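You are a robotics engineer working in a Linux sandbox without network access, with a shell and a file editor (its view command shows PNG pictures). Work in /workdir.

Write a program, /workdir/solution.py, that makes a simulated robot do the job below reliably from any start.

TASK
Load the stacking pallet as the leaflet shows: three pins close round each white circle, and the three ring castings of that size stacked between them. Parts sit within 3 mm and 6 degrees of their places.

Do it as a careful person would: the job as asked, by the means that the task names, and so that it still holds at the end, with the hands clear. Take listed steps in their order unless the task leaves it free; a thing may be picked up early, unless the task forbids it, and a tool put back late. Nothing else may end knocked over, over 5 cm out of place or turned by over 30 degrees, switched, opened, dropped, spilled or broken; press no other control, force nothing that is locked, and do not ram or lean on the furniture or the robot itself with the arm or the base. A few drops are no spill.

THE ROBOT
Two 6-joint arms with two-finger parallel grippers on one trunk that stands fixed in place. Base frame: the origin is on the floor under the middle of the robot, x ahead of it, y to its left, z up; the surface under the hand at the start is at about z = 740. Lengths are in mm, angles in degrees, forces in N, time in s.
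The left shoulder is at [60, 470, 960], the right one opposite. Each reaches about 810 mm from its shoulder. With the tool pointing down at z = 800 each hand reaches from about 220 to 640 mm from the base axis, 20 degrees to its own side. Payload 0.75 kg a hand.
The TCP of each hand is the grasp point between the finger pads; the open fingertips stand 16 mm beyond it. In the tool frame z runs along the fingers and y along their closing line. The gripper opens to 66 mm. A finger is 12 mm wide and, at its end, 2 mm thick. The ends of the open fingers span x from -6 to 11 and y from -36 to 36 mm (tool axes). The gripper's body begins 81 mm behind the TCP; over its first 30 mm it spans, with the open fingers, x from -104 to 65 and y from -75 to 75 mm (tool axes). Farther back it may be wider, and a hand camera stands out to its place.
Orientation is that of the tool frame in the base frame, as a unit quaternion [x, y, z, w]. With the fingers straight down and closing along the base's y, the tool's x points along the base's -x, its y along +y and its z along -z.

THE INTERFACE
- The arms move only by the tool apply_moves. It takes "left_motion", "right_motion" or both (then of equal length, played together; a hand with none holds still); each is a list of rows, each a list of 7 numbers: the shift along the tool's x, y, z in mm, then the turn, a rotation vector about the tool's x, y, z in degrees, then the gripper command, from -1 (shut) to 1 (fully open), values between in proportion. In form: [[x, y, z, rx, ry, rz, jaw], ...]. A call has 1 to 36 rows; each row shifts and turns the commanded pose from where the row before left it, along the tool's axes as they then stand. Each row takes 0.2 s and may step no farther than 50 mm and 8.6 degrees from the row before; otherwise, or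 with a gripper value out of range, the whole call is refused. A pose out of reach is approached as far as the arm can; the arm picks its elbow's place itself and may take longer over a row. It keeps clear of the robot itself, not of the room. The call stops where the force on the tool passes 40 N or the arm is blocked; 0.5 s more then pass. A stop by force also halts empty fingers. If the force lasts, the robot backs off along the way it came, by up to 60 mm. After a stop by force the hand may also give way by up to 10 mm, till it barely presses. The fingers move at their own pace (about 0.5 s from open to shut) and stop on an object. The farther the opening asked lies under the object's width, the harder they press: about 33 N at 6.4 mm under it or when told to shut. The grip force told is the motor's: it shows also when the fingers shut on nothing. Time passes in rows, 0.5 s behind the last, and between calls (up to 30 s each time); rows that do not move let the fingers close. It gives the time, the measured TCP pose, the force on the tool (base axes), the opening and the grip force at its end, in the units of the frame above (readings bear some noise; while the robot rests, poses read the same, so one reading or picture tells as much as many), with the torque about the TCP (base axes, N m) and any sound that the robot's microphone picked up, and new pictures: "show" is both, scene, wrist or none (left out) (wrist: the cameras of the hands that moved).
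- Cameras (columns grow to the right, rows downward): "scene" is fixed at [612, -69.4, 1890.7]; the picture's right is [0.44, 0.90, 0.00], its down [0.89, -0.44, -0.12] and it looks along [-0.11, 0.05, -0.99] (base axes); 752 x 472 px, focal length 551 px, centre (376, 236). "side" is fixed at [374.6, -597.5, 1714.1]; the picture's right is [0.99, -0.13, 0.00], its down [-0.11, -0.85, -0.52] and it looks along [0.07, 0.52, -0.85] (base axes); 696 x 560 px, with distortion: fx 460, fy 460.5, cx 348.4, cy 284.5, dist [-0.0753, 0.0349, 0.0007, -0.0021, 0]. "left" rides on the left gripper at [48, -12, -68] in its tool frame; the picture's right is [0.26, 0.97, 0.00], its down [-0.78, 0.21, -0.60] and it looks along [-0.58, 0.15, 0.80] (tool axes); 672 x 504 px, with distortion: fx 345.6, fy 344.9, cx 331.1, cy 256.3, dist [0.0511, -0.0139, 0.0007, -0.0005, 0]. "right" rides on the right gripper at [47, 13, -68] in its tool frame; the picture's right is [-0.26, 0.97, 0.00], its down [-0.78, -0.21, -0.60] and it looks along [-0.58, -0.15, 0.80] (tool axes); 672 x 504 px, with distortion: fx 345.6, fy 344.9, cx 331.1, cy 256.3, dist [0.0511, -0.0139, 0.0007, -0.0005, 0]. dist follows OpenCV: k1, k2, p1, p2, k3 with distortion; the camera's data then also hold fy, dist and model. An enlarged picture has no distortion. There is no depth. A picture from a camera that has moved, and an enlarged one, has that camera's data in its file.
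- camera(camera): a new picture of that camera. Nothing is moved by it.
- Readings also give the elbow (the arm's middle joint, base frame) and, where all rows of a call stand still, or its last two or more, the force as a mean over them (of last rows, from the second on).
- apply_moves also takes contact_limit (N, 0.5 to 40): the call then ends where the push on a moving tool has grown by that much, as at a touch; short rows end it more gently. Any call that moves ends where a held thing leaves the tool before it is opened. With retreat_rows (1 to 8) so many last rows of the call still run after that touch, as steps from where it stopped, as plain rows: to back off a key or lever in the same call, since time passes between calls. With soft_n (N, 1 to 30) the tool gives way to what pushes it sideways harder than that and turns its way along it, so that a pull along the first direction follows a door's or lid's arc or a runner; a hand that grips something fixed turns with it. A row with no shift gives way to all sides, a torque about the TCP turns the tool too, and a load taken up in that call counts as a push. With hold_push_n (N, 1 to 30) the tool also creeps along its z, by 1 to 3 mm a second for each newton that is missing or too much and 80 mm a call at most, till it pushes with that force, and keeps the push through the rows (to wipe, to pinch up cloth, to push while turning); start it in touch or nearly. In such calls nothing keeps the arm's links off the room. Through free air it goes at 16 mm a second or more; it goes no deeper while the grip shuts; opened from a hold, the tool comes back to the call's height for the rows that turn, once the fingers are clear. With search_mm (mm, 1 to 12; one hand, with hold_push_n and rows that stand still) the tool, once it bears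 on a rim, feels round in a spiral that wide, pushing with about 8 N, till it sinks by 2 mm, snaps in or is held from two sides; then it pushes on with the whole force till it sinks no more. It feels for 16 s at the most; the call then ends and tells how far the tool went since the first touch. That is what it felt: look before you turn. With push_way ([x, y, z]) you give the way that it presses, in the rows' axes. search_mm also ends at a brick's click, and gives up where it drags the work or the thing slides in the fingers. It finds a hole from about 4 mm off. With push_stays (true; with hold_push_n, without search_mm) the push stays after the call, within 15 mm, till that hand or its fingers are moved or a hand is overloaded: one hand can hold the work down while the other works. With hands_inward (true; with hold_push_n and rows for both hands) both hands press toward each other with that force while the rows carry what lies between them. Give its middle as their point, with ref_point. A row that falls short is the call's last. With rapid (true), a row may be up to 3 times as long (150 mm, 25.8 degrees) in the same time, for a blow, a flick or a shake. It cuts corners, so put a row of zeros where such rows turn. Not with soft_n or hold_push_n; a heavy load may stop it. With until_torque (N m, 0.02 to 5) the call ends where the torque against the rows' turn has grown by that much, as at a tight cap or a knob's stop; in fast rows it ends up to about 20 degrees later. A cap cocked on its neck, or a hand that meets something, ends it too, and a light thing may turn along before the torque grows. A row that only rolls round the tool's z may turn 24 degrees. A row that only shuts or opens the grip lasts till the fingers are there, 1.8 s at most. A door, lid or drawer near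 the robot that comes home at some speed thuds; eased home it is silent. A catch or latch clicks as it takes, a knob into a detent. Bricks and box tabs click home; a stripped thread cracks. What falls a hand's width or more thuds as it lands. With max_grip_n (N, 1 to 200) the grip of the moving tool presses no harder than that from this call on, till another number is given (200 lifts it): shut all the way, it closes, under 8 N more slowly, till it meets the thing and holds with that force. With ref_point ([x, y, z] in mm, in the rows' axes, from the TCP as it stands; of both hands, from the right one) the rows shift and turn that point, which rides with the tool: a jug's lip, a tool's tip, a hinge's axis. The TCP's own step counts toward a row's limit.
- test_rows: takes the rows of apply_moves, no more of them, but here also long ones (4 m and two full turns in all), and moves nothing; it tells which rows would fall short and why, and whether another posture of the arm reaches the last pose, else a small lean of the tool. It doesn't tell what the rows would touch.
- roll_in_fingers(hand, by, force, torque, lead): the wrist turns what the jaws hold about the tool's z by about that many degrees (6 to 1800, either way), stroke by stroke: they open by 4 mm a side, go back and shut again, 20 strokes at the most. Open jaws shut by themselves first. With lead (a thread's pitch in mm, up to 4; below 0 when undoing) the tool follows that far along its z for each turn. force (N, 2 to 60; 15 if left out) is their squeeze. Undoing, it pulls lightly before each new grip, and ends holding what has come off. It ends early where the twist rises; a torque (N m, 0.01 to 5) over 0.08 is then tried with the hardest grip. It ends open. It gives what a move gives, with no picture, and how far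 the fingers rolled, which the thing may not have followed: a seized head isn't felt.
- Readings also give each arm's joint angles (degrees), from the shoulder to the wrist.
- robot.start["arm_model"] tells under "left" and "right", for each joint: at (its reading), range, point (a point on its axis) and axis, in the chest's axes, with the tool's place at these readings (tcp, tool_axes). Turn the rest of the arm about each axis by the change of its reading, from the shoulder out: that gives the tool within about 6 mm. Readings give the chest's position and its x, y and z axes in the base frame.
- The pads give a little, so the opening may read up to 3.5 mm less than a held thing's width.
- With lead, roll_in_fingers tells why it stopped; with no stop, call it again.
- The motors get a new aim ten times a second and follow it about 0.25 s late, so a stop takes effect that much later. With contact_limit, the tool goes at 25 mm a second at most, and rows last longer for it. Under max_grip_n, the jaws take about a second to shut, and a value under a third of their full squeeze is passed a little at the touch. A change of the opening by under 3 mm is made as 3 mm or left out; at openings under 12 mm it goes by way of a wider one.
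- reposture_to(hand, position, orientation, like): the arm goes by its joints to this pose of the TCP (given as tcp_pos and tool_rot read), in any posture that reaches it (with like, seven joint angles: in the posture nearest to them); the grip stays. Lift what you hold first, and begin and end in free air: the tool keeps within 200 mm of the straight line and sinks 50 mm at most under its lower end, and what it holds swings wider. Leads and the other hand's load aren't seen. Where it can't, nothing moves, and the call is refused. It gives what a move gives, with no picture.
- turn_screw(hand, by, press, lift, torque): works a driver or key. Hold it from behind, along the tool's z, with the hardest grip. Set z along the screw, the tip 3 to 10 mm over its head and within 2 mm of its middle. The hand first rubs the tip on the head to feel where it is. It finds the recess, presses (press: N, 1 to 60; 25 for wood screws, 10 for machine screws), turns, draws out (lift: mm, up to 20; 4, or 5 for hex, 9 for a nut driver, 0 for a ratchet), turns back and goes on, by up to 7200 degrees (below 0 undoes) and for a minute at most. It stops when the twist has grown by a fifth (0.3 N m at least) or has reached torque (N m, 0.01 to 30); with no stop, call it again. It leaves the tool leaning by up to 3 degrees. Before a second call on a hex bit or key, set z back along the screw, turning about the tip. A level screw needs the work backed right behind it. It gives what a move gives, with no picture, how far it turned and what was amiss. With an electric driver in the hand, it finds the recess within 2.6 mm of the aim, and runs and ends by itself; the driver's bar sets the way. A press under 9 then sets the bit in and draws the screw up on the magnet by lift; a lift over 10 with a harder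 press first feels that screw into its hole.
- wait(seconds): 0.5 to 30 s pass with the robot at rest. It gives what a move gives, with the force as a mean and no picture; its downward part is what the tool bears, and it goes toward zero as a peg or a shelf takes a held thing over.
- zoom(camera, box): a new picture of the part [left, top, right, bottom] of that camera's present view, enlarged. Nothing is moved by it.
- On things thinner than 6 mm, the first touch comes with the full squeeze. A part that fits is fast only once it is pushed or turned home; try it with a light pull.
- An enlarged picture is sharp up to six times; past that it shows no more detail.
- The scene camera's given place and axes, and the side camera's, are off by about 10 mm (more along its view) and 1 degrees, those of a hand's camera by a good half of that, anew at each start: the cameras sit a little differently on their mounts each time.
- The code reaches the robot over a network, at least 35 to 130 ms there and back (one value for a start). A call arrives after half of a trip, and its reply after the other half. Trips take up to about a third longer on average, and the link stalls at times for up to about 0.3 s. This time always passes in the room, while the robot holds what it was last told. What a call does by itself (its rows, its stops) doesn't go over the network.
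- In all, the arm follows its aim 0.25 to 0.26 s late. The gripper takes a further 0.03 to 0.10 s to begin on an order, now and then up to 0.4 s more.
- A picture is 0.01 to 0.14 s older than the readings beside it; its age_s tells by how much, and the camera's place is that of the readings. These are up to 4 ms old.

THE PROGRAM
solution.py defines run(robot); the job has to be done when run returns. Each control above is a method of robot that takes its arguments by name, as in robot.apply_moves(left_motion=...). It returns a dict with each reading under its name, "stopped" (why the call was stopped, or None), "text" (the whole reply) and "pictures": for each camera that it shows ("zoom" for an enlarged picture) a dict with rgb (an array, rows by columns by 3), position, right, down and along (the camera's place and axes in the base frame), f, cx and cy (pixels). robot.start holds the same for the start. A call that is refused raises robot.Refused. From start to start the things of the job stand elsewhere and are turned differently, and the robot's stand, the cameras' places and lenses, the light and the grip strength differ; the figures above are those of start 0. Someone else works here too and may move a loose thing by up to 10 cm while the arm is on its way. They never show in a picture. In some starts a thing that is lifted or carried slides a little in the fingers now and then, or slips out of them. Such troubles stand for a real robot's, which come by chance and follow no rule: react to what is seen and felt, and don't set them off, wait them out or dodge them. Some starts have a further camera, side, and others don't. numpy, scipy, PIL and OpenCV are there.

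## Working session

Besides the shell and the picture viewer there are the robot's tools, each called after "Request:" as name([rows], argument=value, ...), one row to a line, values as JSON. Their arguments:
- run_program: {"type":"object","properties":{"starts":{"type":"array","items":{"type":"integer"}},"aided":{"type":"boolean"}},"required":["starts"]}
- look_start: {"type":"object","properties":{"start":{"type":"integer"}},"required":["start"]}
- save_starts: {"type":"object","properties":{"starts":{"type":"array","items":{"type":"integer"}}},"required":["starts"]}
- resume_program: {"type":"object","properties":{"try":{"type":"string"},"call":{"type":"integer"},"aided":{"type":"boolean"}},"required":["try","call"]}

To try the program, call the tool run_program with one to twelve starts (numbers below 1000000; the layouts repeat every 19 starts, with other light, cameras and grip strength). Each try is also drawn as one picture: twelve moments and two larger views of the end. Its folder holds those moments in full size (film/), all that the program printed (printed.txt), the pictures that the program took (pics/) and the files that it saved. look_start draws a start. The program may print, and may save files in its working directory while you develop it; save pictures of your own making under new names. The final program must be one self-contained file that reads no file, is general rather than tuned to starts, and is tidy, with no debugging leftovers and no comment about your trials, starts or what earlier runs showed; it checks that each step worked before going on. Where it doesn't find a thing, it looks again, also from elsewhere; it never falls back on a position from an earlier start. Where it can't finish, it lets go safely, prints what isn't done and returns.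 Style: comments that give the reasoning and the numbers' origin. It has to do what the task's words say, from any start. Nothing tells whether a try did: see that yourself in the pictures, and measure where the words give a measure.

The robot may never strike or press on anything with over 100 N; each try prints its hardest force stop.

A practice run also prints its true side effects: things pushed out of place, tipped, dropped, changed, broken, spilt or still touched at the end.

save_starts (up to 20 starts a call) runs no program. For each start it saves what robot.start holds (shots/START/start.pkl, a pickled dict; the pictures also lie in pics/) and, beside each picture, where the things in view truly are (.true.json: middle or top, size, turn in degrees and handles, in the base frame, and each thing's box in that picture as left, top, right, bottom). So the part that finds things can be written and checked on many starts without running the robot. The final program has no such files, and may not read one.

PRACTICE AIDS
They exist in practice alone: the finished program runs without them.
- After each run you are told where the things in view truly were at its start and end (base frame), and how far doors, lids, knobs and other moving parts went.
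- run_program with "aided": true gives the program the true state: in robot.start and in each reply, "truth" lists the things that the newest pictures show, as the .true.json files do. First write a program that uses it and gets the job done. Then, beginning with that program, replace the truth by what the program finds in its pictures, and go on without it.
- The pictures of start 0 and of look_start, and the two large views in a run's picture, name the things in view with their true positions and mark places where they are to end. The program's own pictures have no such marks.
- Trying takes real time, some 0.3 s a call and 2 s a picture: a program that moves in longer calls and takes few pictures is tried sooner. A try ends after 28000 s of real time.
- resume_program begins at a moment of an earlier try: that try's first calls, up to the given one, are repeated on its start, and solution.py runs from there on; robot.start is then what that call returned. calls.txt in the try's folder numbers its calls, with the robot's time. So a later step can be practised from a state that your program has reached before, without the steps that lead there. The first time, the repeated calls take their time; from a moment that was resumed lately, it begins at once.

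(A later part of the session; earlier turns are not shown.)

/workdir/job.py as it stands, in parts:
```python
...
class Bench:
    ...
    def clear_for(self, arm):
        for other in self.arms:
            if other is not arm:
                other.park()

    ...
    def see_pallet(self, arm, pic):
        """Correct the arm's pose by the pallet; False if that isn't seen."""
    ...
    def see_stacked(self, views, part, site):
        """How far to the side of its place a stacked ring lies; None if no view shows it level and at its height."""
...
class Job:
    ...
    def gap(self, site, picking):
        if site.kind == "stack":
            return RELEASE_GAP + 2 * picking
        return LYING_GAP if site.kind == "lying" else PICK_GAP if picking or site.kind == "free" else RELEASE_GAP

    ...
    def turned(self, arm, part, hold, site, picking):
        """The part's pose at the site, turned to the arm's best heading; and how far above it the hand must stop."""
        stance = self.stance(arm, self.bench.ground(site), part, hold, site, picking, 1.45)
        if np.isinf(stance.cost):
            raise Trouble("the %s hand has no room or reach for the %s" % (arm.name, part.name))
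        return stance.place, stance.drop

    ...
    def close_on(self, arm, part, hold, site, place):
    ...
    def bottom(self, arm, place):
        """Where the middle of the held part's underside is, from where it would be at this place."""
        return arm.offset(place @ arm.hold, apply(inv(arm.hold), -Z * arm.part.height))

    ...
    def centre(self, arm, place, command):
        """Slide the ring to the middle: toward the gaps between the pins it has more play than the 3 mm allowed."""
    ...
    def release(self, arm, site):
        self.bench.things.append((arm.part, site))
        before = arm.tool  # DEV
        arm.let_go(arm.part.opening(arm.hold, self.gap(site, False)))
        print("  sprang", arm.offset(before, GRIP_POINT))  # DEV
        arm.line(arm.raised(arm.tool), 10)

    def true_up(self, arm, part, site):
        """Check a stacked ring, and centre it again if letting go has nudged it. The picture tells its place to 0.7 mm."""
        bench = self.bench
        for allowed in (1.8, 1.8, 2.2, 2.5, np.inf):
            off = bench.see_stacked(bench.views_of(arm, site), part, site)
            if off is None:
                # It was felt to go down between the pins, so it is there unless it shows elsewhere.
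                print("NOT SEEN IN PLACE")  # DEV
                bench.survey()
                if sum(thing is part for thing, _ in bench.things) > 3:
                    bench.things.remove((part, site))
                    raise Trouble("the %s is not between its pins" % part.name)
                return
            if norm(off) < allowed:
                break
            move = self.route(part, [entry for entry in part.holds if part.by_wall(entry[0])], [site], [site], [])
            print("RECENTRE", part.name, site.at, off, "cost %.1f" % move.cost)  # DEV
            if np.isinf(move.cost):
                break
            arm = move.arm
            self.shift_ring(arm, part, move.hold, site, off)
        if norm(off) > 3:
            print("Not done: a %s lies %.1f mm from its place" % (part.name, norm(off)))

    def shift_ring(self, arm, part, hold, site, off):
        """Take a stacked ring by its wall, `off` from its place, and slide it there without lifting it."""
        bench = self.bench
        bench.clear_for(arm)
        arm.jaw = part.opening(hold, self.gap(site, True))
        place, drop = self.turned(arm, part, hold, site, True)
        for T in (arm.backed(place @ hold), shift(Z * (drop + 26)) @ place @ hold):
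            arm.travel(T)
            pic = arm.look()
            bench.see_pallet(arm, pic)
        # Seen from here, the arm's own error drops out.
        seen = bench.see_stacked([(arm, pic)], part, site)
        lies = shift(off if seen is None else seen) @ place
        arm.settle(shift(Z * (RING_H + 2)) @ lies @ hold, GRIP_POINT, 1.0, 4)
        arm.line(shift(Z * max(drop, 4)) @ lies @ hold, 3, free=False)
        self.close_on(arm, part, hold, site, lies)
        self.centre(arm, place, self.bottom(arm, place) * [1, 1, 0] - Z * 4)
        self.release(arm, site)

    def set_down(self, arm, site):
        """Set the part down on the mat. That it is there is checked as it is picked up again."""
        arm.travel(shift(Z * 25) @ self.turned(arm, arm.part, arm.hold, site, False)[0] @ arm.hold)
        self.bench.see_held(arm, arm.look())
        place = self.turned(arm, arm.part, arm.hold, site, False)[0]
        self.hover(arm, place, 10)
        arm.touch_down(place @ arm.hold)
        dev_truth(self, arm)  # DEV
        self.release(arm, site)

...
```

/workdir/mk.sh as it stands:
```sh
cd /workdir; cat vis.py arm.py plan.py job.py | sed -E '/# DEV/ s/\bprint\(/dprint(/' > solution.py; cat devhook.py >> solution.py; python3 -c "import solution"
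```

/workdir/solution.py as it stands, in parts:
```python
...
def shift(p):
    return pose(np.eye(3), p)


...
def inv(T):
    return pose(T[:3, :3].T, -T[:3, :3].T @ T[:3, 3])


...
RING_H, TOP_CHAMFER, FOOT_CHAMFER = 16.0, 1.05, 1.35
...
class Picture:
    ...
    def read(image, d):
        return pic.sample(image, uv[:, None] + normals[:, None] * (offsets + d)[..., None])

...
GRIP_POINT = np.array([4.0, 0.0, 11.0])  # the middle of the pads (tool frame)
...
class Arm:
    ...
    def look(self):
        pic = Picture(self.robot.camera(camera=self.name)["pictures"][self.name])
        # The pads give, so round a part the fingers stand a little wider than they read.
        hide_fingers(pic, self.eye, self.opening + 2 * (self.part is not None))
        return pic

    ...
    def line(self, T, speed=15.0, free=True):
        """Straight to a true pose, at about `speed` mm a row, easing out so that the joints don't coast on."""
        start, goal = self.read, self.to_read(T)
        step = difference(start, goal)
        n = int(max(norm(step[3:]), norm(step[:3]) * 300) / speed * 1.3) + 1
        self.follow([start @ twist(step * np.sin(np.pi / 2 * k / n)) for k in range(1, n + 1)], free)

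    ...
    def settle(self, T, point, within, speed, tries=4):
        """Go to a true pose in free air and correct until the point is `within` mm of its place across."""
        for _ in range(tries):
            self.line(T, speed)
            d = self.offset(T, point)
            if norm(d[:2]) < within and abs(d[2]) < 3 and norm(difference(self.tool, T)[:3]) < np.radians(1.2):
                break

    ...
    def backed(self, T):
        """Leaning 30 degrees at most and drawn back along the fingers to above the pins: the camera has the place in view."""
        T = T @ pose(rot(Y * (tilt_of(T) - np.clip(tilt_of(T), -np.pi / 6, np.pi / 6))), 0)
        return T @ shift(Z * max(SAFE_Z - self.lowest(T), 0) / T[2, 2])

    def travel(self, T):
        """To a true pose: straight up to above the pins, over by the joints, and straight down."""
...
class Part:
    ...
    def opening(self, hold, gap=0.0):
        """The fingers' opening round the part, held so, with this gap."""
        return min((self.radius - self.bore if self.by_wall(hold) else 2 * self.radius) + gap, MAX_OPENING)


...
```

```bash
cd /workdir && sed -n 1,400p vis.py
```

```text
import copy
from collections import namedtuple
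from contextlib import suppress
from functools import lru_cache
from itertools import chain, product

import cv2
import numpy as np
from scipy.spatial import ConvexHull
from scipy.spatial.transform import Rotation

# ----------------------------------------------------------------------------
# Geometry. Lengths are mm, poses are 4 x 4 matrices.
# ----------------------------------------------------------------------------

X, Y, Z = np.eye(3)


def rot(vector):
    return cv2.Rodrigues(np.asarray(vector, float))[0]


def rotvec(matrix):
    return Rotation.from_matrix(matrix).as_rotvec()


def pose(R, p):
    T = np.eye(4)
    T[:3, :3], T[:3, 3] = R, p
    return T


def shift(p):
    return pose(np.eye(3), p)


def flat_pose(x, y, z, yaw=0.0):
    return pose(rot(Z * yaw), [x, y, z])


def twist(x):
    return pose(rot(x[:3]), x[3:])


def inv(T):
    return pose(T[:3, :3].T, -T[:3, :3].T @ T[:3, 3])


def apply(T, points):
    return np.asarray(points, float) @ T[:3, :3].T + T[:3, 3]


def norm(v):
    return np.linalg.norm(v, axis=-1)


def wrap(angle):
    return (angle + np.pi) % (2 * np.pi) - np.pi


def turn_onto(a, b):
    """The smallest rotation that takes unit vector a to unit vector b."""
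    axis = np.cross(a, b)
    return rot(axis / max(norm(axis), 1e-12) * np.arctan2(norm(axis), a @ b))


def difference(A, B):
    """The small turn and shift, in A's frame, that lead from pose A to pose B."""
    D = inv(A) @ B
    return np.r_[rotvec(D[:3, :3]), D[:3, 3]]


def adjoint(T):
    """Carries a small turn and shift from the frame T into the frame that T is given in."""
    R, p = T[:3, :3], T[:3, 3]
    return np.block([[R, np.zeros((3, 3))], [np.cross(p, R.T).T, R]])


def spread(degrees, mm):
    """A pose's covariance from its standard errors, one for all axes or one for each."""
    return np.diag(np.r_[np.radians(degrees) * np.ones(3), mm * np.ones(3)] ** 2)


def carried(T, covariance):
    return adjoint(T) @ covariance @ adjoint(T).T


def hull_of(points):
    return points[ConvexHull(points).vertices]


def around(radius, degrees):
    a = np.radians(np.asarray(degrees, float))
    return np.stack([radius * np.cos(a), radius * np.sin(a), 0 * a], -1)


# ----------------------------------------------------------------------------
# The parts' shapes, measured in enlarged pictures. Every part's frame has its
# origin in the middle of its top face, with z up.
# ----------------------------------------------------------------------------

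TABLE_Z = 740.0

RING_R = (42.0, 36.0, 30.0)  # large, medium, small: circles 1, 2, 3
BORE_R = (27.9, 22.9, 17.9)
RING_H, TOP_CHAMFER, FOOT_CHAMFER = 16.0, 1.05, 1.35

# Pallet: y runs from circle 3 to circle 1. Six holes lie round each circle; the
# three close ones take the pins and leave a ring 1.2 mm of play.
PALLET_H = 24.0
PALLET_BOX = np.array([[-76.0, -174.3], [76.0, 186.2]])
CIRCLES = np.array([[0.0, 118.0, 0.0], [0.0, 0.0, 0.0], [0.0, -109.0, 0.0]])
PIN_HOLES = np.array([c + around(r + 8.2, [0, 120, -120]) for c, r in zip(CIRCLES, RING_R)])
SPARE_HOLES = np.array([c + around(r + 17.2, [180, 60, -60]) for c, r in zip(CIRCLES, RING_R)])
HOLES = np.concatenate([PIN_HOLES.reshape(-1, 3), SPARE_HOLES.reshape(-1, 3)])
HOLE_R = 6.15  # outer edge of the chamfer
LINE_WIDTH = 2.5  # the white circle; its outer edge is the ring's

# The leaflet is A3 and leans back on a stand.
LEAFLET_HALF, LEAFLET_SLOPE = 212.0, np.radians(60)

# The block that holds the pins in a 3 x 3 grid.
BLOCK_HALF, BLOCK_H = 62.0, 22.0
BLOCK_BOX = np.outer([-1, 1], [BLOCK_HALF] * 2)
BLOCK_HOLES = np.array([[x, y, 0.0] for x in (-44, 0, 44) for y in (-44, 0, 44)])

PIN_R, PIN_LENGTH, PIN_ABOVE = 7.0, 71.0, 55.0  # PIN_ABOVE: what stands out of a hole
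PIN_TOP_R, PIN_CONE, SPIGOT_R, SPIGOT_LENGTH = 3.85, 8.0, 5.0, PIN_LENGTH - PIN_ABOVE
PINS_TOP_Z = TABLE_Z + PALLET_H + PIN_ABOVE

# Three straight edges that outline a finger for the hand's camera: tool frame,
# with y counted from the gripping face.
FINGER_EDGES = np.array([[[8.82, 1.81, 16], [16.15, 17.26, -20]],
                         [[-0.97, 0.0, 16], [8.82, 0.0, 16]],
                         [[-13.82, 3.44, -20], [-0.97, 0.0, 16]]])


# ----------------------------------------------------------------------------
# Pictures, and laying a part's outline over one.
# ----------------------------------------------------------------------------

class Picture:
    def __init__(self, data):
        rgb = cv2.GaussianBlur(np.asarray(data["rgb"], np.float32), (0, 0), 0.7)
        self.rgb = rgb
        # Logarithms and ratios, so that shade and exposure matter little.
        self.light = np.log(rgb.mean(2) + 10)
        self.green = np.log(rgb[..., 1] + 10) - np.log(rgb[..., 0] + 10)
        self.blue = np.log(rgb[..., 2] + 10) - self.light
        self.size = np.array(self.light.shape[::-1])
        self.f = np.array([data["f"], data.get("fy", data["f"])], float)
        self.c = np.array([data["cx"], data["cy"]], float) - 0.5
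        self.dist = np.array(data.get("dist", np.zeros(5)), float)
        axes = np.column_stack([data["right"], data["down"], data["along"]])
        self.pose = pose(Rotation.from_matrix(axes).as_matrix(), data["position"])
        self.free = np.ones(self.light.shape, np.uint8)  # 0 where something is known to be in the way

    def copy(self):
        twin = copy.copy(self)
        twin.free = self.free.copy()
        return twin

    def project(self, points):
        depth = np.maximum(points[..., 2], 1e-3)
        x, y = np.clip(points[..., 0] / depth, -3, 3), np.clip(points[..., 1] / depth, -3, 3)
        k1, k2, p1, p2 = self.dist[:4]
        r2 = np.minimum(x * x + y * y, 2.0)
        k = 1 + k1 * r2 + k2 * r2 * r2
        u = x * k + 2 * p1 * x * y + p2 * (r2 + 2 * x * x)
        v = y * k + 2 * p2 * x * y + p1 * (r2 + 2 * y * y)
        return np.where(points[..., 2:] > 1, np.stack([u, v], -1) * self.f + self.c, -999.0)

    def rays(self, pixels):
        K = np.array([[self.f[0], 0, self.c[0]], [0, self.f[1], self.c[1]], [0, 0, 1]])
        xy = cv2.undistortPoints(np.asarray(pixels, float).reshape(-1, 1, 2), K, self.dist)[:, 0]
        rays = np.column_stack([xy, np.ones(len(xy))])
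        return rays / norm(rays)[:, None]

    def visible(self, pixels, margin=3):
        inside = np.all((pixels >= margin) & (pixels <= self.size - 1 - margin), axis=-1)
        at = np.clip(np.round(pixels), 0, self.size - 1).astype(int)
        return inside & (self.free[at[..., 1], at[..., 0]] > 0)

    def hide(self, points, grow=4):
        """Rule out what the hull of these points (camera frame) covers."""
        points = points[points[:, 2] > 5]
        if len(points) > 2:
            hull = cv2.convexHull(np.round(self.project(points)).astype(np.int32))
            cv2.fillConvexPoly(self.free, hull, 0)
            cv2.polylines(self.free, [hull], True, 0, 2 * grow)

    def sample(self, image, pixels):
        pixels = pixels.astype(np.float32)
        return cv2.remap(image, pixels[..., 0], pixels[..., 1], cv2.INTER_LINEAR, borderMode=cv2.BORDER_REPLICATE)

    def plan_view(self, T, xs, ys):
        """The pixels that show a grid on the plane z = 0 of the frame T (to camera), and which are seen."""
        grid = np.stack([*np.meshgrid(xs, ys, indexing="ij"), np.zeros((len(xs), len(ys)))], -1)
        pixels = self.project(apply(T, grid))
        return pixels, self.visible(pixels, 1)


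# An outline is three arrays: points, the direction out of the part at each, and the direction along the edge.

def circle_outline(centre, radius, n):
    degrees = (np.arange(n) + 0.5) * 360 / n
    return np.asarray(centre) + around(radius, degrees), around(1, degrees), around(1, degrees + 90)


def line_outline(a, b, out, n):
    a, b = np.asarray(a, float), np.asarray(b, float)
    points = a + np.outer((np.arange(n) + 1) / (n + 1), b - a)
    return points, np.tile(np.asarray(out, float), (n, 1)), np.tile((b - a) / norm(b - a), (n, 1))


def corners_of(box):
    (x0, y0), (x1, y1) = box
    return np.array([[x0, y0, 0], [x1, y0, 0], [x1, y1, 0], [x0, y1, 0]], float)


def slab_outline(box, height, eye_point):
    """A slab's edges against the mat as seen from this point: the foot of a side that shows, else its top."""
    lines, corners = [], corners_of(box)
    for a, b in zip(corners, np.roll(corners, -1, 0)):
        along = (b - a) / norm(b - a)
        out = np.cross(along, Z)
        down = Z * height * ((eye_point - a) @ out > 0)
        lines.append(line_outline(a + 5 * along - down, b - 5 * along - down, out, int(norm(b - a) / 4)))  # the corners are cut off
    return join(lines)


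def join(parts):
    return [np.concatenate(x) for x in zip(*parts)]


def select(outline, keep):
    return [x[keep] for x in outline]


def outline_pixels(pic, T, outline):
    """Where the outline lies in the picture, its outward normals there, and the pixels per mm across it."""
    points, out, along = outline
    uv = pic.project(apply(T, points))
    t = pic.project(apply(T, points + 0.1 * along)) - uv
    normals = np.stack([t[:, 1], -t[:, 0]], 1) / np.maximum(norm(t), 1e-9)[:, None]
    per_mm = np.sum((pic.project(apply(T, points + 0.1 * out)) - uv) * normals, 1) * 10
    return uv, normals * np.where(per_mm < 0, -1, 1)[:, None], np.abs(per_mm)


def search_across(pic, T, outline, reach, response, least, weight=1.0):
    """Look up to `reach` pixels to both sides of each point for the peak of response(read, per_mm).

    read(image, d) gives the image d pixels outward of every place looked at.
    Returns the points, the pixels found, the normals and weights (0: nothing found).
    """
    uv, normals, per_mm = outline_pixels(pic, T, outline)
    if len(uv) == 0:
        return outline[0], uv, normals, np.zeros(0)
    offsets = np.arange(-reach, reach + 0.1, 0.5)

    def read(image, d):
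        return pic.sample(image, uv[:, None] + normals[:, None] * (offsets + d)[..., None])

    values = response(read, per_mm[:, None])
    values = values * pic.visible(uv[:, None] + normals[:, None] * offsets[:, None])
    k = np.clip(values.argmax(1), 1, len(offsets) - 2)
    a, b, c = (values[np.arange(len(k)), k + j] for j in (-1, 0, 1))
    at = offsets[k] + 0.5 * np.clip(0.5 * (a - c) / np.minimum(a - 2 * b + c, -1e-9), -0.5, 0.5)
    found = (b >= np.maximum(a, c)) & (b > least) & (a != 0) & (c != 0) & pic.visible(uv)
    return outline[0], uv + normals * at[:, None], normals, found * weight


def rise(image):
    """The response to an edge where the image is higher outside the part."""
    return lambda read, per_mm: read(image, 1.0) - read(image, -1.0)


def any_edge(pic):
    """The response to an edge of either sign, in brightness or in colour."""
    def response(read, per_mm):
        steps = [weight * rise(image)(read, per_mm) for image, weight in ((pic.light, 1), (pic.green, 1.5), (pic.blue, 1.5))]
        return np.sqrt(np.sum(np.square(steps), 0))
    return response


def grey_edge(pic):
    """The response to an edge with the green mat or a buff board outside of it and grey metal inside."""
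    return lambda read, per_mm: np.maximum(rise(pic.green)(read, per_mm), -1.5 * rise(pic.blue)(read, per_mm))


def solve_pose(pic, T, matches, prior, doubt, scale, rounds=4):
    """The pose (part to camera) that lays points on their pixels, held toward `prior`.

    doubt: covariance of the prior (three angles, three lengths, in the part's frame).
    Misses beyond `scale` pixels count little. Returns the pose, each point's miss and the pose's covariance.
    """
    points, found, normals, weight = matches
    stiffness = np.linalg.inv(doubt)

    def misses(U):
        return np.sum((pic.project(apply(U, points)) - found) * normals, 1)

    for _ in range(rounds):
        r = misses(T)
        J = np.column_stack([(misses(T @ twist(s)) - r) / s.sum() for s in np.diag([1e-4] * 3 + [1e-2] * 3)])
        w = weight / (1 + (r / scale) ** 2) ** 2
        covariance = np.linalg.inv(J.T @ (J * w[:, None]) + stiffness)
        T = T @ twist(-covariance @ (J.T @ (w * r) + stiffness @ difference(prior, T)))
    return T, misses(T), covariance


def likeliest(pic, T, outline, moves, response, full):
    """Of the poses T @ move, the one that lays most of the outline on edges; `full` is a clear edge's response."""
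    normals, per_mm = outline_pixels(pic, T, outline)[1:]
    poses = T @ moves
    uv = pic.project(outline[0] @ poses[:, :3, :3].transpose(0, 2, 1) + poses[:, None, :3, 3])
    values = response(lambda image, d: pic.sample(image, uv + 2 * d * normals), per_mm)
    return poses[np.argmax(np.sum(np.clip(values, 0, full) * pic.visible(uv), 1))]


Fit = namedtuple("Fit", "pose hits share covariance")


def fit_outline(pic, T, search, prior, doubt, reaches):
    """Search and solve in turns with a shrinking reach; count the points in sight that end on an edge."""
    for reach in reaches:
        matches = search(T, reach)
        T, r, covariance = solve_pose(pic, T, matches, prior, doubt, reach / 3)
    pic.last = (T, matches, r)  # DEV
    hits = int(np.sum((matches[3] > 0) & (np.abs(r) < 1.2)))
    return Fit(T, hits, hits / max(pic.visible(pic.project(apply(T, matches[0]))).sum(), 1), covariance)


# ----------------------------------------------------------------------------
# The fingers
# ----------------------------------------------------------------------------

def finger_outline(opening):
    lines = []
    for side in (1, -1):
        for edge, out, n in zip(FINGER_EDGES, (Y + Z, -Y, -Y), (16, 6, 16)):
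            a, b = (edge + Y * opening / 2) * [1, side, 1]
            lines.append(line_outline(a, b, out * [1, side, 1], n))
    return join(lines)


def find_fingers(pic, opening, given):
    """Where the tool truly is for the hand's camera, from the black fingers' outline."""
    outline = finger_outline(opening)
    normals = outline_pixels(pic, given, outline)[1]
    # The mount is off by some 4 mm, and by more along the view: search four times as far.
    grid = np.stack(np.meshgrid(np.arange(-16, 16.1), np.arange(-16, 16.1), np.arange(-26, 26.1, 2)), -1).reshape(-1, 3)
    uv = pic.project(apply(given, outline[0])[None] + grid[:, None])
    step = pic.sample(pic.light, uv + 4 * normals) - pic.sample(pic.light, uv - 4 * normals)
    score = np.clip(step, -0.2, 0.5).sum(1)
    T = shift(grid[score >= score.max() - 0.5].mean(0)) @ given
    gray = np.exp(pic.light)
    return fit_outline(pic, T, lambda T, reach: search_across(pic, T, outline, reach, rise(gray), 8.0),
                       given, carried(inv(given), spread(0.7, 10.0)), (12, 6, 3))


def finger_shape(opening, side, heights=(16, -20, -45)):
    """Corners of a finger's cross-sections (tool frame). It is a wedge that stops growing 61 mm from its end."""
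    corners = []
    for z in heights:
        run = min(16 - z, 61) / 36
        for x in (8.8 + 7.4 * run, -1.0 - 12.9 * run):
            corners += [[x, side * (opening / 2 + y), z] for y in (3.0 * run, min(1.8 + 15.5 * run, 27))]
    return np.array(corners)


def hide_fingers(pic, eye, opening, sides=(1, -1)):
    for side in sides:
        pic.hide(apply(eye, finger_shape(opening, side)))
        pic.hide(apply(eye, [[x, side * (opening / 2 + y), z] for x in (-25, 28) for y in (3, 28) for z in (-42, -55)]))


# ----------------------------------------------------------------------------
# The pallet
# ----------------------------------------------------------------------------

def best_placing(image, stamps):
    """Slide each stamp (odd size) over the image: (score, row, column, stamp number) of the best fit."""
    best = (-np.inf,)
    for n, stamp in enumerate(stamps):
        score = cv2.filter2D(image, -1, stamp.astype(np.float32), borderType=cv2.BORDER_CONSTANT)
        i, j = np.unravel_index(score.argmax(), score.shape)
        best = max(best, (score[i, j], i, j, n))
    return best


def find_pallet(pic, camera):
    """The pallet's pose from a far view, by the pattern of its dark holes; None if it isn't seen."""
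    step, z = 2.0, TABLE_Z + PALLET_H
    xs, ys = np.arange(230, 850, step), np.arange(-560, 560, step)
    pixels, seen = pic.plan_view(inv(camera) @ shift(Z * z), xs, ys)
    light = pic.sample(pic.light, pixels)
    filled = cv2.morphologyEx(light, cv2.MORPH_CLOSE, cv2.getStructuringElement(cv2.MORPH_ELLIPSE, (9, 9)))
    dark = np.clip(cv2.GaussianBlur(filled - light, (0, 0), 1.5), 0, 0.45) / 0.45 * seen
    n = 95  # cells: room for the hole farthest from the middle
```

```bash
cd /workdir && sed -n 400,790p vis.py; cat t21.py dev.py t3.py
```

```text
    n = 95  # cells: room for the hole farthest from the middle
    dark = np.pad(dark, n).astype(np.float32)
    best = (0,)
    for yaw in np.radians(np.arange(-180, 180, 1.5)):
        cells = np.round(apply(flat_pose(0, 0, 0, yaw), HOLES)[:, :2] / step).astype(int) + n
        score = sum(dark[i:i + len(xs), j:j + len(ys)] for i, j in cells)
        # Of placings that score alike, take the one amid them.
        i, j = np.unravel_index(cv2.GaussianBlur(score, (0, 0), 1.0).argmax(), score.shape)
        best = max(best, (score[i - 1:i + 2, j - 1:j + 2].sum() / 9, xs[i], ys[j], yaw))
    return flat_pose(best[1], best[2], z, best[3]) if best[0] > 0.55 * len(HOLES) else None


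def dark_spots(pic):
    """Middles and lengths (pixels) of the dark ellipses in a picture."""
    half = cv2.resize(pic.light, None, fx=0.5, fy=0.5, interpolation=cv2.INTER_AREA)
    filled = cv2.morphologyEx(half, cv2.MORPH_CLOSE, cv2.getStructuringElement(cv2.MORPH_ELLIPSE, (31, 31)))
    depth = cv2.resize(filled, tuple(pic.size)) - pic.light
    spots = []
    for level in (0.35, 0.6):
        for contour in cv2.findContours((depth > level).astype(np.uint8), cv2.RETR_LIST, cv2.CHAIN_APPROX_NONE)[0]:
            if len(contour) >= 10:
                centre, axes, _ = cv2.fitEllipse(contour)
                round_enough = cv2.contourArea(contour) > 0.85 * np.pi / 4 * axes[0] * axes[1] and axes[0] > 0.2 * axes[1]
                if round_enough and all(norm(np.subtract(centre, s[:2])) > s[2] / 2 for s in spots):
                    spots.append([*centre, axes[1]])
    return np.array(spots).reshape(-1, 3)


def match_holes(pic, prior, doubt, holes):
    """Try each dark spot as each hole near it; return the pose that explains most spots, or None."""
    spots = dark_spots(pic)
    if len(spots) < 3:
        return None
    best, best_score = None, 2.0
    expected = apply(prior, holes)
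    rays = pic.rays(spots[:, :2])
    both_ways = np.tile(np.eye(2), (len(holes), 1))
    for hole, point in zip(holes, expected):
        if not pic.visible(pic.project(point), -40):
            continue
        way = point / norm(point)
        gate = (5 + 2.5 * np.sqrt(np.trace(carried(shift(-hole), doubt)[3:, 3:]))) / norm(point)
        for ray in rays[rays @ way > np.cos(gate)]:
            T = pose(turn_onto(way, ray), 0) @ prior
            for reach in (9.0, 6.0, 3.0):
                points = apply(T, holes)
                per_mm = pic.f[0] / np.maximum(points[:, 2], 1)
                gap = norm(pic.project(points)[:, None] - spots[:, :2]) / per_mm[:, None]
                gap[np.abs(np.log(spots[:, 2] / (2 * HOLE_R * per_mm[:, None]))) > 0.6] = np.inf
                near = gap.min(1) < reach
                if near.sum() < 3:
                    break
                matches = (np.repeat(holes, 2, 0), np.repeat(spots[gap.argmin(1), :2], 2, 0), both_ways, np.repeat(near / 2, 2))
                T, r, _ = solve_pose(pic, T, matches, prior, doubt, 3 * reach, rounds=2)
            else:
                d = difference(prior, T)
                score = np.sum(near / (1 + (norm(r.reshape(-1, 2)) / per_mm) ** 2)) - 0.05 * d @ np.linalg.solve(doubt, d)
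                if score > best_score:
                    best, best_score = T, score
    return best


def white_line(pic):
    def response(read, per_mm):
        half = LINE_WIDTH / 2 * per_mm + 1.0
        middle = (read(pic.light, 0.0) + read(pic.light, half / 2) + read(pic.light, -half / 2)) / 3
        a, b = read(pic.light, half + 1), read(pic.light, -half - 1)
        return middle - (a + b) / 2 - 0.5 * np.maximum(np.abs(a - b) - 0.06, 0) * 2
    return response


def fit_pallet(pic, T, prior, doubt, holes, reaches=(6, 3, 2)):
    """Refine the pallet's pose (to camera) on its white circles, the rims of these holes and its edges."""
    circles = join([circle_outline(c, r - LINE_WIDTH / 2, 72) for c, r in zip(CIRCLES, RING_R)])
    rims = join([circle_outline(h, HOLE_R, 20) for h in holes])
    # The far half of a chamfer faces the camera and may be as light as the top: there the dark begins 1 mm lower and farther in.
    sight = rims[0] - inv(T)[:3, 3]
    facing = np.sum(sight * rims[1], 1) / norm(sight)
    rims[0] = rims[0] - np.outer(facing > 0, Z) - rims[1] * (facing > 0)[:, None]
    weight = np.where(facing < -0.15, 0.5, 0.1)

    def search(T, reach):
        return join([search_across(pic, T, circles, reach, white_line(pic), 0.03),
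                     search_across(pic, T, rims, reach, rise(pic.light), 0.12, weight),
                     search_across(pic, T, slab_outline(PALLET_BOX, PALLET_H, inv(T)[:3, 3]), reach, rise(pic.green), 0.06, 0.15)])

    return fit_outline(pic, T, search, prior, doubt, reaches)


# ----------------------------------------------------------------------------
# Loose things on the green mat
# ----------------------------------------------------------------------------

def mat_map(pic, pixels, seen):
    """+1 where the plan view shows something other than the mat, -1 on the mat, 0 where unseen."""
    green = pic.sample(pic.green, pixels)
    # The mat is the greenest thing about, by 0.25 to 0.45; its level changes with the light, so take it from nearby.
    smooth = cv2.blur(np.where(seen, green, -1).astype(np.float32), (5, 5))
    mat = cv2.blur(cv2.dilate(smooth, np.ones((71, 71), np.uint8)), (21, 21))
    return (np.clip((mat - 0.19 - green) / 0.07, -1, 1) * seen).astype(np.float32)


def stamp_grid(half, step):
    line = np.arange(-int(half / step), int(half / step) + 1) * step
    return np.stack(np.meshgrid(line, line, indexing="ij"), -1)


def find_leaflet(pic, camera):
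    """The middle of the foot of the leaflet's stand, with x away from the robot; None if it isn't seen."""
    step = 4.0
    xs, ys = np.arange(560, 1000, step), np.arange(-500, 500, step)
    pixels, seen = pic.plan_view(inv(camera) @ shift(Z * TABLE_Z), xs, ys)
    pale = pic.sample(pic.rgb.min(2), pixels) * seen
    white = cv2.morphologyEx((pale > 0.75 * np.percentile(pale, 99)).astype(np.uint8), cv2.MORPH_CLOSE, np.ones((3, 3), np.uint8))
    white = cv2.morphologyEx(white, cv2.MORPH_OPEN, np.ones((2, 2), np.uint8))
    for contour in sorted(cv2.findContours(white, cv2.RETR_EXTERNAL, cv2.CHAIN_APPROX_NONE)[0], key=cv2.contourArea)[-1:]:
        corners = cv2.approxPolyDP(cv2.convexHull(contour), 3, True)[:, 0, ::-1] * step + [xs[0], ys[0]]
        sides = [(a, b) for a, b in zip(corners, np.roll(corners, 1, 0)) if abs(b[1] - a[1]) > 300]
        for a, b in sorted(sides, key=lambda side: side[0][0] + side[1][0])[:1]:
            return flat_pose(*(a + b) / 2, TABLE_Z, -np.arctan((b[0] - a[0]) / (b[1] - a[1])))
    return None


def find_block(pic, camera, centre, reach, pallet):
    """The block's rough pose within `reach` of centre, as a wooden square with mat round it; and how well it fits."""
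    step, z = 2.0, TABLE_Z + BLOCK_H / 2
    xs, ys = (np.arange(c - reach - 90, c + reach + 90, step) for c in centre[:2])
    pixels, seen = pic.plan_view(inv(camera) @ shift(Z * z), xs, ys)
    grid = np.stack([*np.meshgrid(xs, ys, indexing="ij"), np.full(seen.shape, z)], -1)
    seen = seen & (box_gap(apply(inv(pallet), grid)[..., :2], PALLET_BOX) > 8)
    other = mat_map(pic, pixels, seen)
    # The robot and its plate aren't green either, but they are darker than the mat.
    light = pic.sample(pic.light, pixels)
    if np.any(other < 0):
        other[(other > 0) & (light < np.median(light[other < 0]) - 0.25)] = 0
    yaws = np.radians(np.arange(-45, 45, 2.0))
    stamps = []
    for yaw in yaws:
        d = np.abs(stamp_grid(116, step) @ rot(Z * yaw)[:2, :2]).max(-1) - BLOCK_HALF
        stamps.append(np.where(d < 0, np.where(d > -20, 1.0, 0.3), -1.0 * (d < 18)))
    score, i, j, n = best_placing(other, stamps)
    return flat_pose(xs[i], ys[j], TABLE_Z + BLOCK_H, yaws[n]), score / np.abs(stamps[n]).sum()


def box_gap(xy, box):
    return norm(np.maximum(np.maximum(box[0] - xy, xy - box[1]), 0))


def fit_block(pic, T, prior, doubt, reaches):
    def search(T, reach):
        return search_across(pic, T, slab_outline(BLOCK_BOX, BLOCK_H, inv(T)[:3, 3]), reach, rise(pic.green), 0.06)

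    return fit_outline(pic, T, search, prior, doubt, reaches)


OUTER, BORE, RIM = range(3)


def ring_outline(size, eye_point, n=60):
    """A ring's edges as seen from this point (above it) of its frame, and their kinds.

    OUTER and BORE edges lie against what is behind the ring. A RIM parts the top's chamfer from the darker wall below it.
    """
    parts = []
    for radius, sign, kind, count in ((RING_R[size], 1, OUTER, n), (BORE_R[size], -1, BORE, n * 2 // 3)):
        radial, _, along = circle_outline([0, 0, 0], 1.0, count)
        # The wall's corners from the top down; the edge is the corner that reaches farthest out in the view.
        radii = radius - sign * np.array([TOP_CHAMFER, 0, 0, FOOT_CHAMFER])
        heights = np.array([0, -TOP_CHAMFER, FOOT_CHAMFER - RING_H, -RING_H])
        reach = sign * (radii - (radial @ eye_point)[:, None]) / np.maximum(eye_point[2] - heights, 1)
        corner = reach.argmax(1)
        points = radial * radii[corner, None] + np.outer(heights[corner], Z)
        # Out of the metal, square to the line of sight.
        out = np.cross(along, points - eye_point)
        out *= (np.sign(np.sum(out * (points - radial * (radius - 6 * sign) + Z * RING_H / 2), 1)) / norm(out))[:, None]
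        # An edge of the bore counts only where the line of sight passes the bore's other end too.
        sight = points - eye_point
        other_end = eye_point + sight * ((heights[np.where(corner > 1, 1, 2)] - eye_point[2]) / sight[:, 2])[:, None]
        parts.append(select([points, out, along, np.full(count, kind)], (norm(other_end[:, :2]) < radius - 1) | (sign > 0)))
        wall_shows = sign * (radial @ eye_point - radius) > 0.1 * eye_point[2]
        parts.append(select([radial * radius - Z * TOP_CHAMFER, np.tile(Z, (count, 1)), along, np.full(count, RIM)], wall_shows))
    *outline, kinds = join(parts)
    return outline, kinds


def ring_edge(pic, kinds, behind):
    """The response to a grey casting's edges. behind: "mat" (greener), "lighter" (or greener), or "anything"."""
    def response(read, per_mm):
        light, green = rise(pic.light)(read, per_mm), rise(pic.green)(read, per_mm)
        against = green if behind == "mat" else np.maximum(light if behind == "lighter" else abs(light), 1.5 * green)
        return np.where((kinds == RIM).reshape(np.shape(per_mm)), light, against)
    return response


def fit_ring(pic, T, size, prior, doubt, reaches, behind="mat"):
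    """Refine a ring's pose (to camera)."""
    def search(T, reach):
        outline, kinds = ring_outline(size, inv(T)[:3, 3])
        # Where the ring stands on something, its shadow blurs the bore's foot.
        keep = (kinds != BORE) | (outline[0][:, 2] > -RING_H / 2) | (behind == "lighter")
        return search_across(pic, T, select(outline, keep), reach, ring_edge(pic, kinds[keep], behind), 0.04)

    return fit_outline(pic, T, search, prior, doubt, reaches)


def find_held_ring(pic, eye, size, hold):
    """The pose (to camera) of the ring in the fingers. It may have slid, swung or tipped about the pads."""
    prior = eye @ inv(hold)
    pads = shift(apply(hold, GRIP_POINT))
    # Sliding along the pads and swinging about the vertical both move it along the fingers' heading.
    moves = np.array([pads @ shift([x, 0, z]) @ twist(np.radians([droop, pitch, 0, 0, 0, 0])) @ inv(pads)
                      for x in np.arange(-9, 9.1, 1.5) for z in np.arange(-7.5, 3.1, 1.5)
                      for droop in (-8, -4, 0, 4, 8) for pitch in (-5, 0, 5)])
    outline, kinds = ring_outline(size, inv(prior)[:3, 3])
    doubt = carried(pads, spread(np.array([4, 4, 0.1]), np.array([5, 1.5, 3])))
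    fits = [fit_ring(pic, T, size, prior, doubt, (12, 6, 3, 2), "lighter")
            for T in (prior, likeliest(pic, prior, outline, moves, ring_edge(pic, kinds, "lighter"), 0.3))]
    return max(fits, key=lambda fit: fit.hits)


def find_stacked_ring(pic, prior, size):
    """The pose (to camera) of a ring between the pins. The edges of the one below may mislead, so all of its play is tried."""
    outline, kinds = ring_outline(size, inv(prior)[:3, 3])
    moves = np.array([shift(p) for p in product(range(-4, 5), range(-4, 5), (-2, 0, 2))])
    doubt = spread(np.array([0.7, 0.7, 0.1]), np.array([3, 3, 1.2]))
    fits = [fit_ring(pic, T, size, prior, doubt, (5, 3, 2), "anything")
            for T in (prior, likeliest(pic, prior, outline, moves, ring_edge(pic, kinds, "anything"), 0.2))]
    return max(fits, key=lambda fit: fit.hits)


def ring_candidates(pic, camera, xs, ys, size):
    """Places where a ring of this size may lie, the likeliest first."""
    step, radius, bore = xs[1] - xs[0], RING_R[size], BORE_R[size]
    pixels, seen = pic.plan_view(inv(camera) @ shift(Z * (TABLE_Z + RING_H / 2)), xs, ys)
    d = norm(stamp_grid(radius + 18, step))
    zones = [np.abs(d - (radius + bore) / 2) < 5, d < bore - 7, np.abs(d - radius - 11) < 5]
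    stamp = sum(zone * share / zone.sum() for zone, share in zip(zones, (0.5, -0.25, -0.25)))
    score = cv2.filter2D(mat_map(pic, pixels, seen), -1, stamp.astype(np.float32), borderType=cv2.BORDER_CONSTANT)
    peak = np.argwhere((score >= cv2.dilate(score, np.ones((15, 15), np.uint8))) & (score > 0.3))
    found = []
    for i, j in sorted(peak.tolist(), key=lambda ij: -score[ij[0], ij[1]]):
        if all(np.hypot(xs[i] - T[0, 3], ys[j] - T[1, 3]) > 20 for T in found):
            found.append(flat_pose(xs[i], ys[j], TABLE_Z + RING_H))
    return found


def find_rings(pic, camera):
    """All rings that lie on the mat in a far view, as (size, middle of the top face)."""
    xs, ys = np.arange(200, 950, 2.0), np.arange(-750, 750, 2.0)
    fits = []
    for size in range(3):
        for guess in ring_candidates(pic, camera, xs, ys, size):
            prior = inv(camera) @ guess
            fit = fit_ring(pic, prior, size, prior, spread(0.05, np.array([5, 5, 1])), (3, 2, 1.5))
            if fit.share > 0.7 and fit.hits > 45:
                fits.append((fit.share, size, (camera @ fit.pose)[:3, 3]))
    rings = []
    for _, size, p in sorted(fits, key=lambda fit: -fit[0]):
        if all(norm(p - q) > 40 for _, q in rings):
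            rings.append((size, p))
    return rings


# ----------------------------------------------------------------------------
# Pins
# ----------------------------------------------------------------------------

def pin_outline(eye_point, spigot=True):
    """A pin's silhouette and top face as seen from this point of its frame; without the spigot if that is in a hole."""
    bearing, distance = np.degrees(np.arctan2(eye_point[1], eye_point[0])), norm(eye_point[:2])
    stretches = [(0, PIN_TOP_R, -PIN_CONE, PIN_R, 5), (-PIN_CONE, PIN_R, -PIN_ABOVE, PIN_R, 20)]
    # Rims: height, radius, and the bearings from the camera's that show.
    top = np.arange(-60, 61, 20)
    rims = [(0, PIN_TOP_R, np.r_[top, top + 180] if eye_point[2] > 0.2 * distance else top),
            (-PIN_ABOVE, PIN_R, np.array([-80, -65, -50, 50, 65, 80]) + 180 * (eye_point[2] < -PIN_ABOVE))]
    if spigot:
        stretches.append((-PIN_ABOVE - 3, SPIGOT_R, -PIN_LENGTH, SPIGOT_R, 6))
        rims.append((-PIN_LENGTH, SPIGOT_R, np.arange(-60, 61, 15) + 180 * (eye_point[2] < -PIN_LENGTH)))
    parts = []
    for z0, r0, z1, r1, n in stretches:
        cosine = (r0 + (r1 - r0) * (eye_point[2] - z0) / (z1 - z0)) / distance
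        if abs(cosine) < 1:
            for out in around(1, bearing + np.degrees(np.arccos(cosine)) * np.array([1, -1])):
                parts.append(line_outline(out * r0 + Z * z0, out * r1 + Z * z1, out, n))
    for z, radius, degrees in rims:
        parts.append((around(radius, bearing + degrees) + Z * z, around(1, bearing + degrees), around(1, bearing + degrees + 90)))
    return join(parts)


def fit_pin(pic, T, prior, doubt, reaches, spigot=True, edge=any_edge):
    """Refine a pin's pose (to camera). Upright, it mirrors what is round it, so its edges may be of any sign."""
    def search(T, reach):
        return search_across(pic, T, pin_outline(inv(T)[:3, 3], spigot), reach, edge(pic), 0.025)

    return fit_outline(pic, T, search, prior, doubt, reaches)


def leaning(heading, lean):
    """A turn that leans z toward this heading and keeps y level."""
    return pose(rot(Z * heading) @ rot(Y * lean), 0)


def search_pin(pic, prior, degrees, mm, lying, count=1500):
    """Find a pin whose pose is known only to these standard errors (about its middle), by trying poses drawn from them."""
    middle, doubt = shift(-Z * PIN_LENGTH / 2), spread(np.array(degrees), np.array(mm))
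    outline, edge = pin_outline(inv(prior)[:3, 3], lying), grey_edge if lying else any_edge
    fits = []
    for steps in np.random.default_rng(0).normal(0, np.diag(doubt) ** 0.5, (4, count, 6)):
        moves = np.tile(np.eye(4), (count, 1, 1))
        moves[:, :3, :3], moves[:, :3, 3] = Rotation.from_rotvec(steps[:, :3]).as_matrix(), steps[:, 3:]
        T = likeliest(pic, prior, outline, middle @ moves @ inv(middle), edge(pic), 0.15)
        fits.append(fit_pin(pic, T, prior, carried(middle, doubt), (8, 4, 2.5), lying, edge))
    return max(fits, key=lambda fit: fit.hits)


def bar_candidates(pic, camera, xs, ys, z):
    """Where two straight edges run a pin's width apart at about this height: (point, heading), the clearest first."""
    pixels, seen = pic.plan_view(inv(camera) @ shift(Z * z), xs, ys)
    slopes = np.array([np.gradient(cv2.GaussianBlur(pic.sample(image, pixels), (0, 0), 1.5)) for image in (pic.green, -1.5 * pic.blue)])
    headings, scores = np.radians(np.arange(0, 180, 4)), []
    for heading in headings:
        u, v = np.moveaxis(stamp_grid(24, 1.0) @ rot(Z * heading)[:2, :2], -1, 0)
        across = np.cos(heading) * slopes[:, 1] - np.sin(heading) * slopes[:, 0]
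        sides = []
        for side in (1, -1):
            # As in grey_edge; a clear edge rises by 0.02 a millimetre.
            edge = np.clip((side * across).max(0) / 0.02, 0, 1) * seen
            stamp = (abs(u) < 21) * np.maximum(1.2 - abs(v - side * (PIN_R - 1)), 0)
            sides.append(cv2.filter2D(edge.astype(np.float32), -1, (stamp / stamp.sum()).astype(np.float32)))
        scores.append(np.minimum(*sides))
    score = np.max(scores, 0)
    found = []
    while len(found) < 10 and score.max() > 0.65:
        i, j = np.unravel_index(score.argmax(), score.shape)
        found.append((np.array([xs[i], ys[j], z]), headings[np.argmax([s[i, j] for s in scores])]))
        score[np.hypot(xs[:, None] - xs[i], ys - ys[j]) < 25] = 0
    return found


def find_lying_pins(pic, camera, centre, floor):
    """Fits (base frame) of the pins that lie round this point, the best first. floor(point): the height of what is under it."""
    fits = []
    for point, heading in bar_candidates(pic, camera, *(np.arange(c - 170, c + 170) for c in centre[:2]), TABLE_Z + 19):
        sight = point - camera[:3, 3]
        point = point + sight * (floor(point) + PIN_R - point[2]) / sight[2]
        # Either way round. One end may rest on an edge, but that shows only from near by.
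        priors = [shift(point) @ leaning(heading, lean) @ shift(Z * PIN_LENGTH / 2) for lean in (np.pi / 2, -np.pi / 2)]
        fit = max((search_pin(pic, inv(camera) @ T, [3, 2, 0.1], [2, 1.5, 12], True, 800) for T in priors), key=lambda fit: fit.hits)
        fit = search_pin(pic, fit.pose, [2, 2, 0.1], [2, 1, 3], True, 400)
        print("  lying", point, fit.hits, round(fit.share, 2))  # DEV
        # Its shaded side may merge with a board, so half of the outline will do.
        if fit.share > 0.52 and fit.hits > 35:
            fits.append(fit._replace(pose=camera @ fit.pose))
    fits.sort(key=lambda fit: -fit.hits)
    return [fit for k, fit in enumerate(fits) if all(norm((fit.pose - better.pose)[:3, 3]) > 10 for better in fits[:k])]


GRIP_POINT = np.array([4.0, 0.0, 11.0])  # the middle of the pads (tool frame)


def in_middle_plane(held):
    """A pin's pose (tool frame) as the closed fingers make it: in their middle plane."""
    axis = held[:3, 2] * [1, 0, 1] / norm(held[::2, 2])
    return pose(np.column_stack([np.cross(Y, axis), Y, axis]), held[:3, 3] * [1, 0, 1])


def find_held_pin(pic, eye, hold):
    """The pose (to camera) of the pin in the fingers. It may have turned about the pads, or slid along its axis."""
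    # Only the finger on the camera's side can be in front of the pin. Its top, which tells a slide from a turn, shows between them.
    pic = pic.copy()
    pic.free[:] = 1
    hide_fingers(pic, eye, 2 * PIN_R + 1, [np.sign(inv(eye)[1, 3])])
    held = in_middle_plane(inv(hold))
    depth = apply(inv(held), GRIP_POINT)[2]
    pads = shift(Z * depth)
    moves = np.array([pads @ pose(rot(Y * turn), 0) @ shift(Z * slid) @ inv(pads)
                      for turn in np.radians(np.arange(-20, 20.1)) for slid in np.arange(depth + 2, 6, 0.75)])
    prior = eye @ held
    outline = pin_outline(inv(prior)[:3, 3])
    ends = select(outline, (outline[0][:, 2] < -45) | (outline[0][:, 2] > -PIN_CONE))
    doubt = carried(pads, spread(np.array([1.0, 4, 0.1]), np.array([0.7, 0.4, 1.5])))
    same, moved = (fit_pin(pic, T, T, doubt, (5, 3, 2.5)) for T in (prior, likeliest(pic, prior, ends, moves, any_edge(pic), 0.15)))
    find_held_pin.both = same, moved, pic  # DEV
    return moved if moved.hits > same.hits + 5 else same
from dev import *
import solution as S, sys
from solution import *
np.set_printoptions(precision=1,suppress=True)
def measure(pic,prior,size,zs=1.5):
    outline, kinds = ring_outline(size, inv(prior)[:3, 3])
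    moves = np.array([shift(p) for p in product(np.arange(-4, 4.1), np.arange(-4, 4.1), (-2, 0, 2))])
    T = likeliest(pic, prior, outline, moves, ring_edge(pic, kinds, "anything"), 0.2)
    return max((fit_ring(pic, U, size, prior, spread(np.array([0.7, 0.7, 0.1]), np.array([3,3,zs])), (5, 3, 2), "anything") for U in (T,prior)),key=lambda f:f.hits)
for d in sys.argv[1:]:
    L=runlog(d); print(d)
    for l in L:
        if l['tag']!='placed': continue
        p=S.Picture(load(l['file'])); p.free=np.unpackbits(l['free'])[:p.free.size].reshape(p.free.shape)
        size=['large','medium','small'].index(l['part'].split()[0])
        prior=inv(l['tool']@inv(l['eye']))@shift(l['place'])
        old=fit_ring(p, prior, size, prior, spread(np.array([2, 2, 0.1]), 1.5), (8, 5, 3, 2), "anything")
        f=measure(p,prior,size); g=measure(p,prior,size,0.05)
        print('  ',size,round((l['place'][2]-780)/16),old.hits,'%.2f'%old.share,difference(prior,old.pose)[3:],'|',f.hits,'%.2f'%f.share,difference(prior,f.pose)[3:],'|',g.hits,'%.2f'%g.share,difference(prior,g.pose)[3:])
import json,cv2,numpy as np,pickle,glob,time
from scipy.spatial.transform import Rotation
np.set_printoptions(precision=2,suppress=True,linewidth=200)
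def load(path):
    p=json.load(open(path[:-4]+'.json'))
    for k in ('position','right','down','along','dist'):
        if k in p: p[k]=np.array(p[k],float)
    p['rgb']=cv2.imread(path)[:,:,::-1].copy()
    return p
def canvas(pic,s=2,gamma=0.8):
    return cv2.resize((255*(pic.rgb[:,:,::-1]/255.)**gamma).astype(np.uint8),None,fx=s,fy=s,interpolation=cv2.INTER_CUBIC)
def draw(pic,uv,col=(0,0,255),im=None,s=2):
    if im is None: im=canvas(pic,s)
    for u in np.atleast_2d(uv):
        if np.all(np.abs(u)<5000): cv2.circle(im,tuple(np.round(((u+.5)*s-.5)*8).astype(int)),8,col,-1,cv2.LINE_AA,3)
    return im
def showfit(pic,s=2,im=None):
    T,m,r=pic.last
    if im is None:
        im=canvas(pic,s)
        cv2.drawContours(im,cv2.findContours(cv2.resize(pic.free,None,fx=s,fy=s,interpolation=cv2.INTER_NEAREST),cv2.RETR_LIST,cv2.CHAIN_APPROX_SIMPLE)[0],-1,(255,128,0),1)
    uv=pic.project(m[0]@T[:3,:3].T+T[:3,3]); good=(m[3]>0)&(np.abs(r)<1.2)
    draw(pic,uv[~good],(0,0,255),im,s); draw(pic,uv[good],(0,255,255),im,s); draw(pic,m[1][(m[3]>0)&~good],(255,0,255),im,s)
    return im
def tile(ims,cols):
    h=max(i.shape[0] for i in ims); w=max(i.shape[1] for i in ims)
    ims=[np.pad(i,((0,h-i.shape[0]),(0,w-i.shape[1]),(0,0))) for i in ims]
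    while len(ims)%cols: ims.append(ims[0]*0)
    return np.vstack([np.hstack(ims[i:i+cols]) for i in range(0,len(ims),cols)])
def truth(i):
    T={}
    for f in glob.glob(f'/workdir/shots/{i}/pics/*.true.json'):
        for t in json.load(open(f))['things']: T[(t['name'],tuple(t['centre']))]=t
    return list(T.values())
def runlog(d):
    import os
    L=pickle.load(open(d+'/log.pkl','rb'))
    if os.path.exists(d+'/keys.pkl'): K=pickle.load(open(d+'/keys.pkl','rb'))
    else:
        K={int(cv2.imread(f)[::7,::7].astype(np.int64).sum()):f for f in glob.glob(d+'/pics/*.png')}; pickle.dump(K,open(d+'/keys.pkl','wb'))
    for l in L:
        if 'key' in l: l['file']=K.get(l['key'])
    return L
def getpic(l,hide=True):
    import vis
    p=vis.Picture(load(l['file']))
    if l.get('last') is not None: p.last=l['last']
    if hide and 'eye' in l: vis.hide_fingers(p,l['eye'],l['opening'])
    return p
import sys; from dev import *
L=runlog(sys.argv[1]); tag=sys.argv[2]; idx=[int(x) for x in sys.argv[3].split(',')]
S=[l for l in L if l['tag']==tag]
ims=[]
for i in idx:
    l=S[i]; p=getpic(l); ims.append(showfit(p,s=1) if l.get('last') is not None else canvas(p,1))
cv2.imwrite('v/a.png',tile(ims,int(sys.argv[4]) if len(sys.argv)>4 else 3))
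print(len(S))
```

```bash
cd /workdir && cp job.py old/job_025.py && python3 - <<'E'
s=open('job.py').read()
a=s.index("    def shift_ring(self")
b=s.index("    def set_down(self")
new='''    def shift_ring(self, arm, part, hold, site, off):
        """Take a stacked ring by its wall, `off` from its place, and slide it there without lifting it."""
        bench = self.bench

        def lies(expected):
            pic = arm.look()
            bench.see_pallet(arm, pic)
            seen = bench.see_stacked([(arm, pic)], part, site)
            return expected if seen is None else shift(seen) @ place

        bench.clear_for(arm)
        arm.jaw = part.opening(hold, self.gap(site, True))
        place, drop = self.turned(arm, part, hold, site, True)
        arm.travel(arm.backed(place @ hold))
        bench.see_pallet(arm, arm.look())
        arm.travel(shift(Z * (drop + 26)) @ place @ hold)
        before = lies(shift(off) @ place)
        arm.settle(shift(Z * (RING_H + 2)) @ before @ hold, GRIP_POINT, 1.0, 4)
        arm.line(shift(Z * max(drop, 4)) @ before @ hold, 3, free=False)
        self.close_on(arm, part, hold, site, before)
        # The pads swing the ring by some millimetres as they close on its curved wall, so it is measured again.
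        gripped = lies(arm.tool @ inv(arm.hold))
        arm.hold = inv(gripped) @ arm.tool
        self.centre(arm, place, self.bottom(arm, place) * [1, 1, 0] - Z * 4)
        lies(place)  # DEV
        self.release(arm, site)

'''
s=s[:a]+new+s[b:]
s=s.replace("for allowed in (1.8, 1.8, 2.2, 2.5, np.inf):","for allowed in (2.0, 2.0, 2.3, 2.6, np.inf):")
open('job.py','w').write(s)
E
sh mk.sh && sed -i 's/for allowed in (2.0, 2.0, 2.3/for allowed in (0.8, 2.0, 2.3/' solution.py && grep -n "for allowed" solution.py
```

```text
2012:        for allowed in (0.8, 2.0, 2.3, 2.6, np.inf):
```

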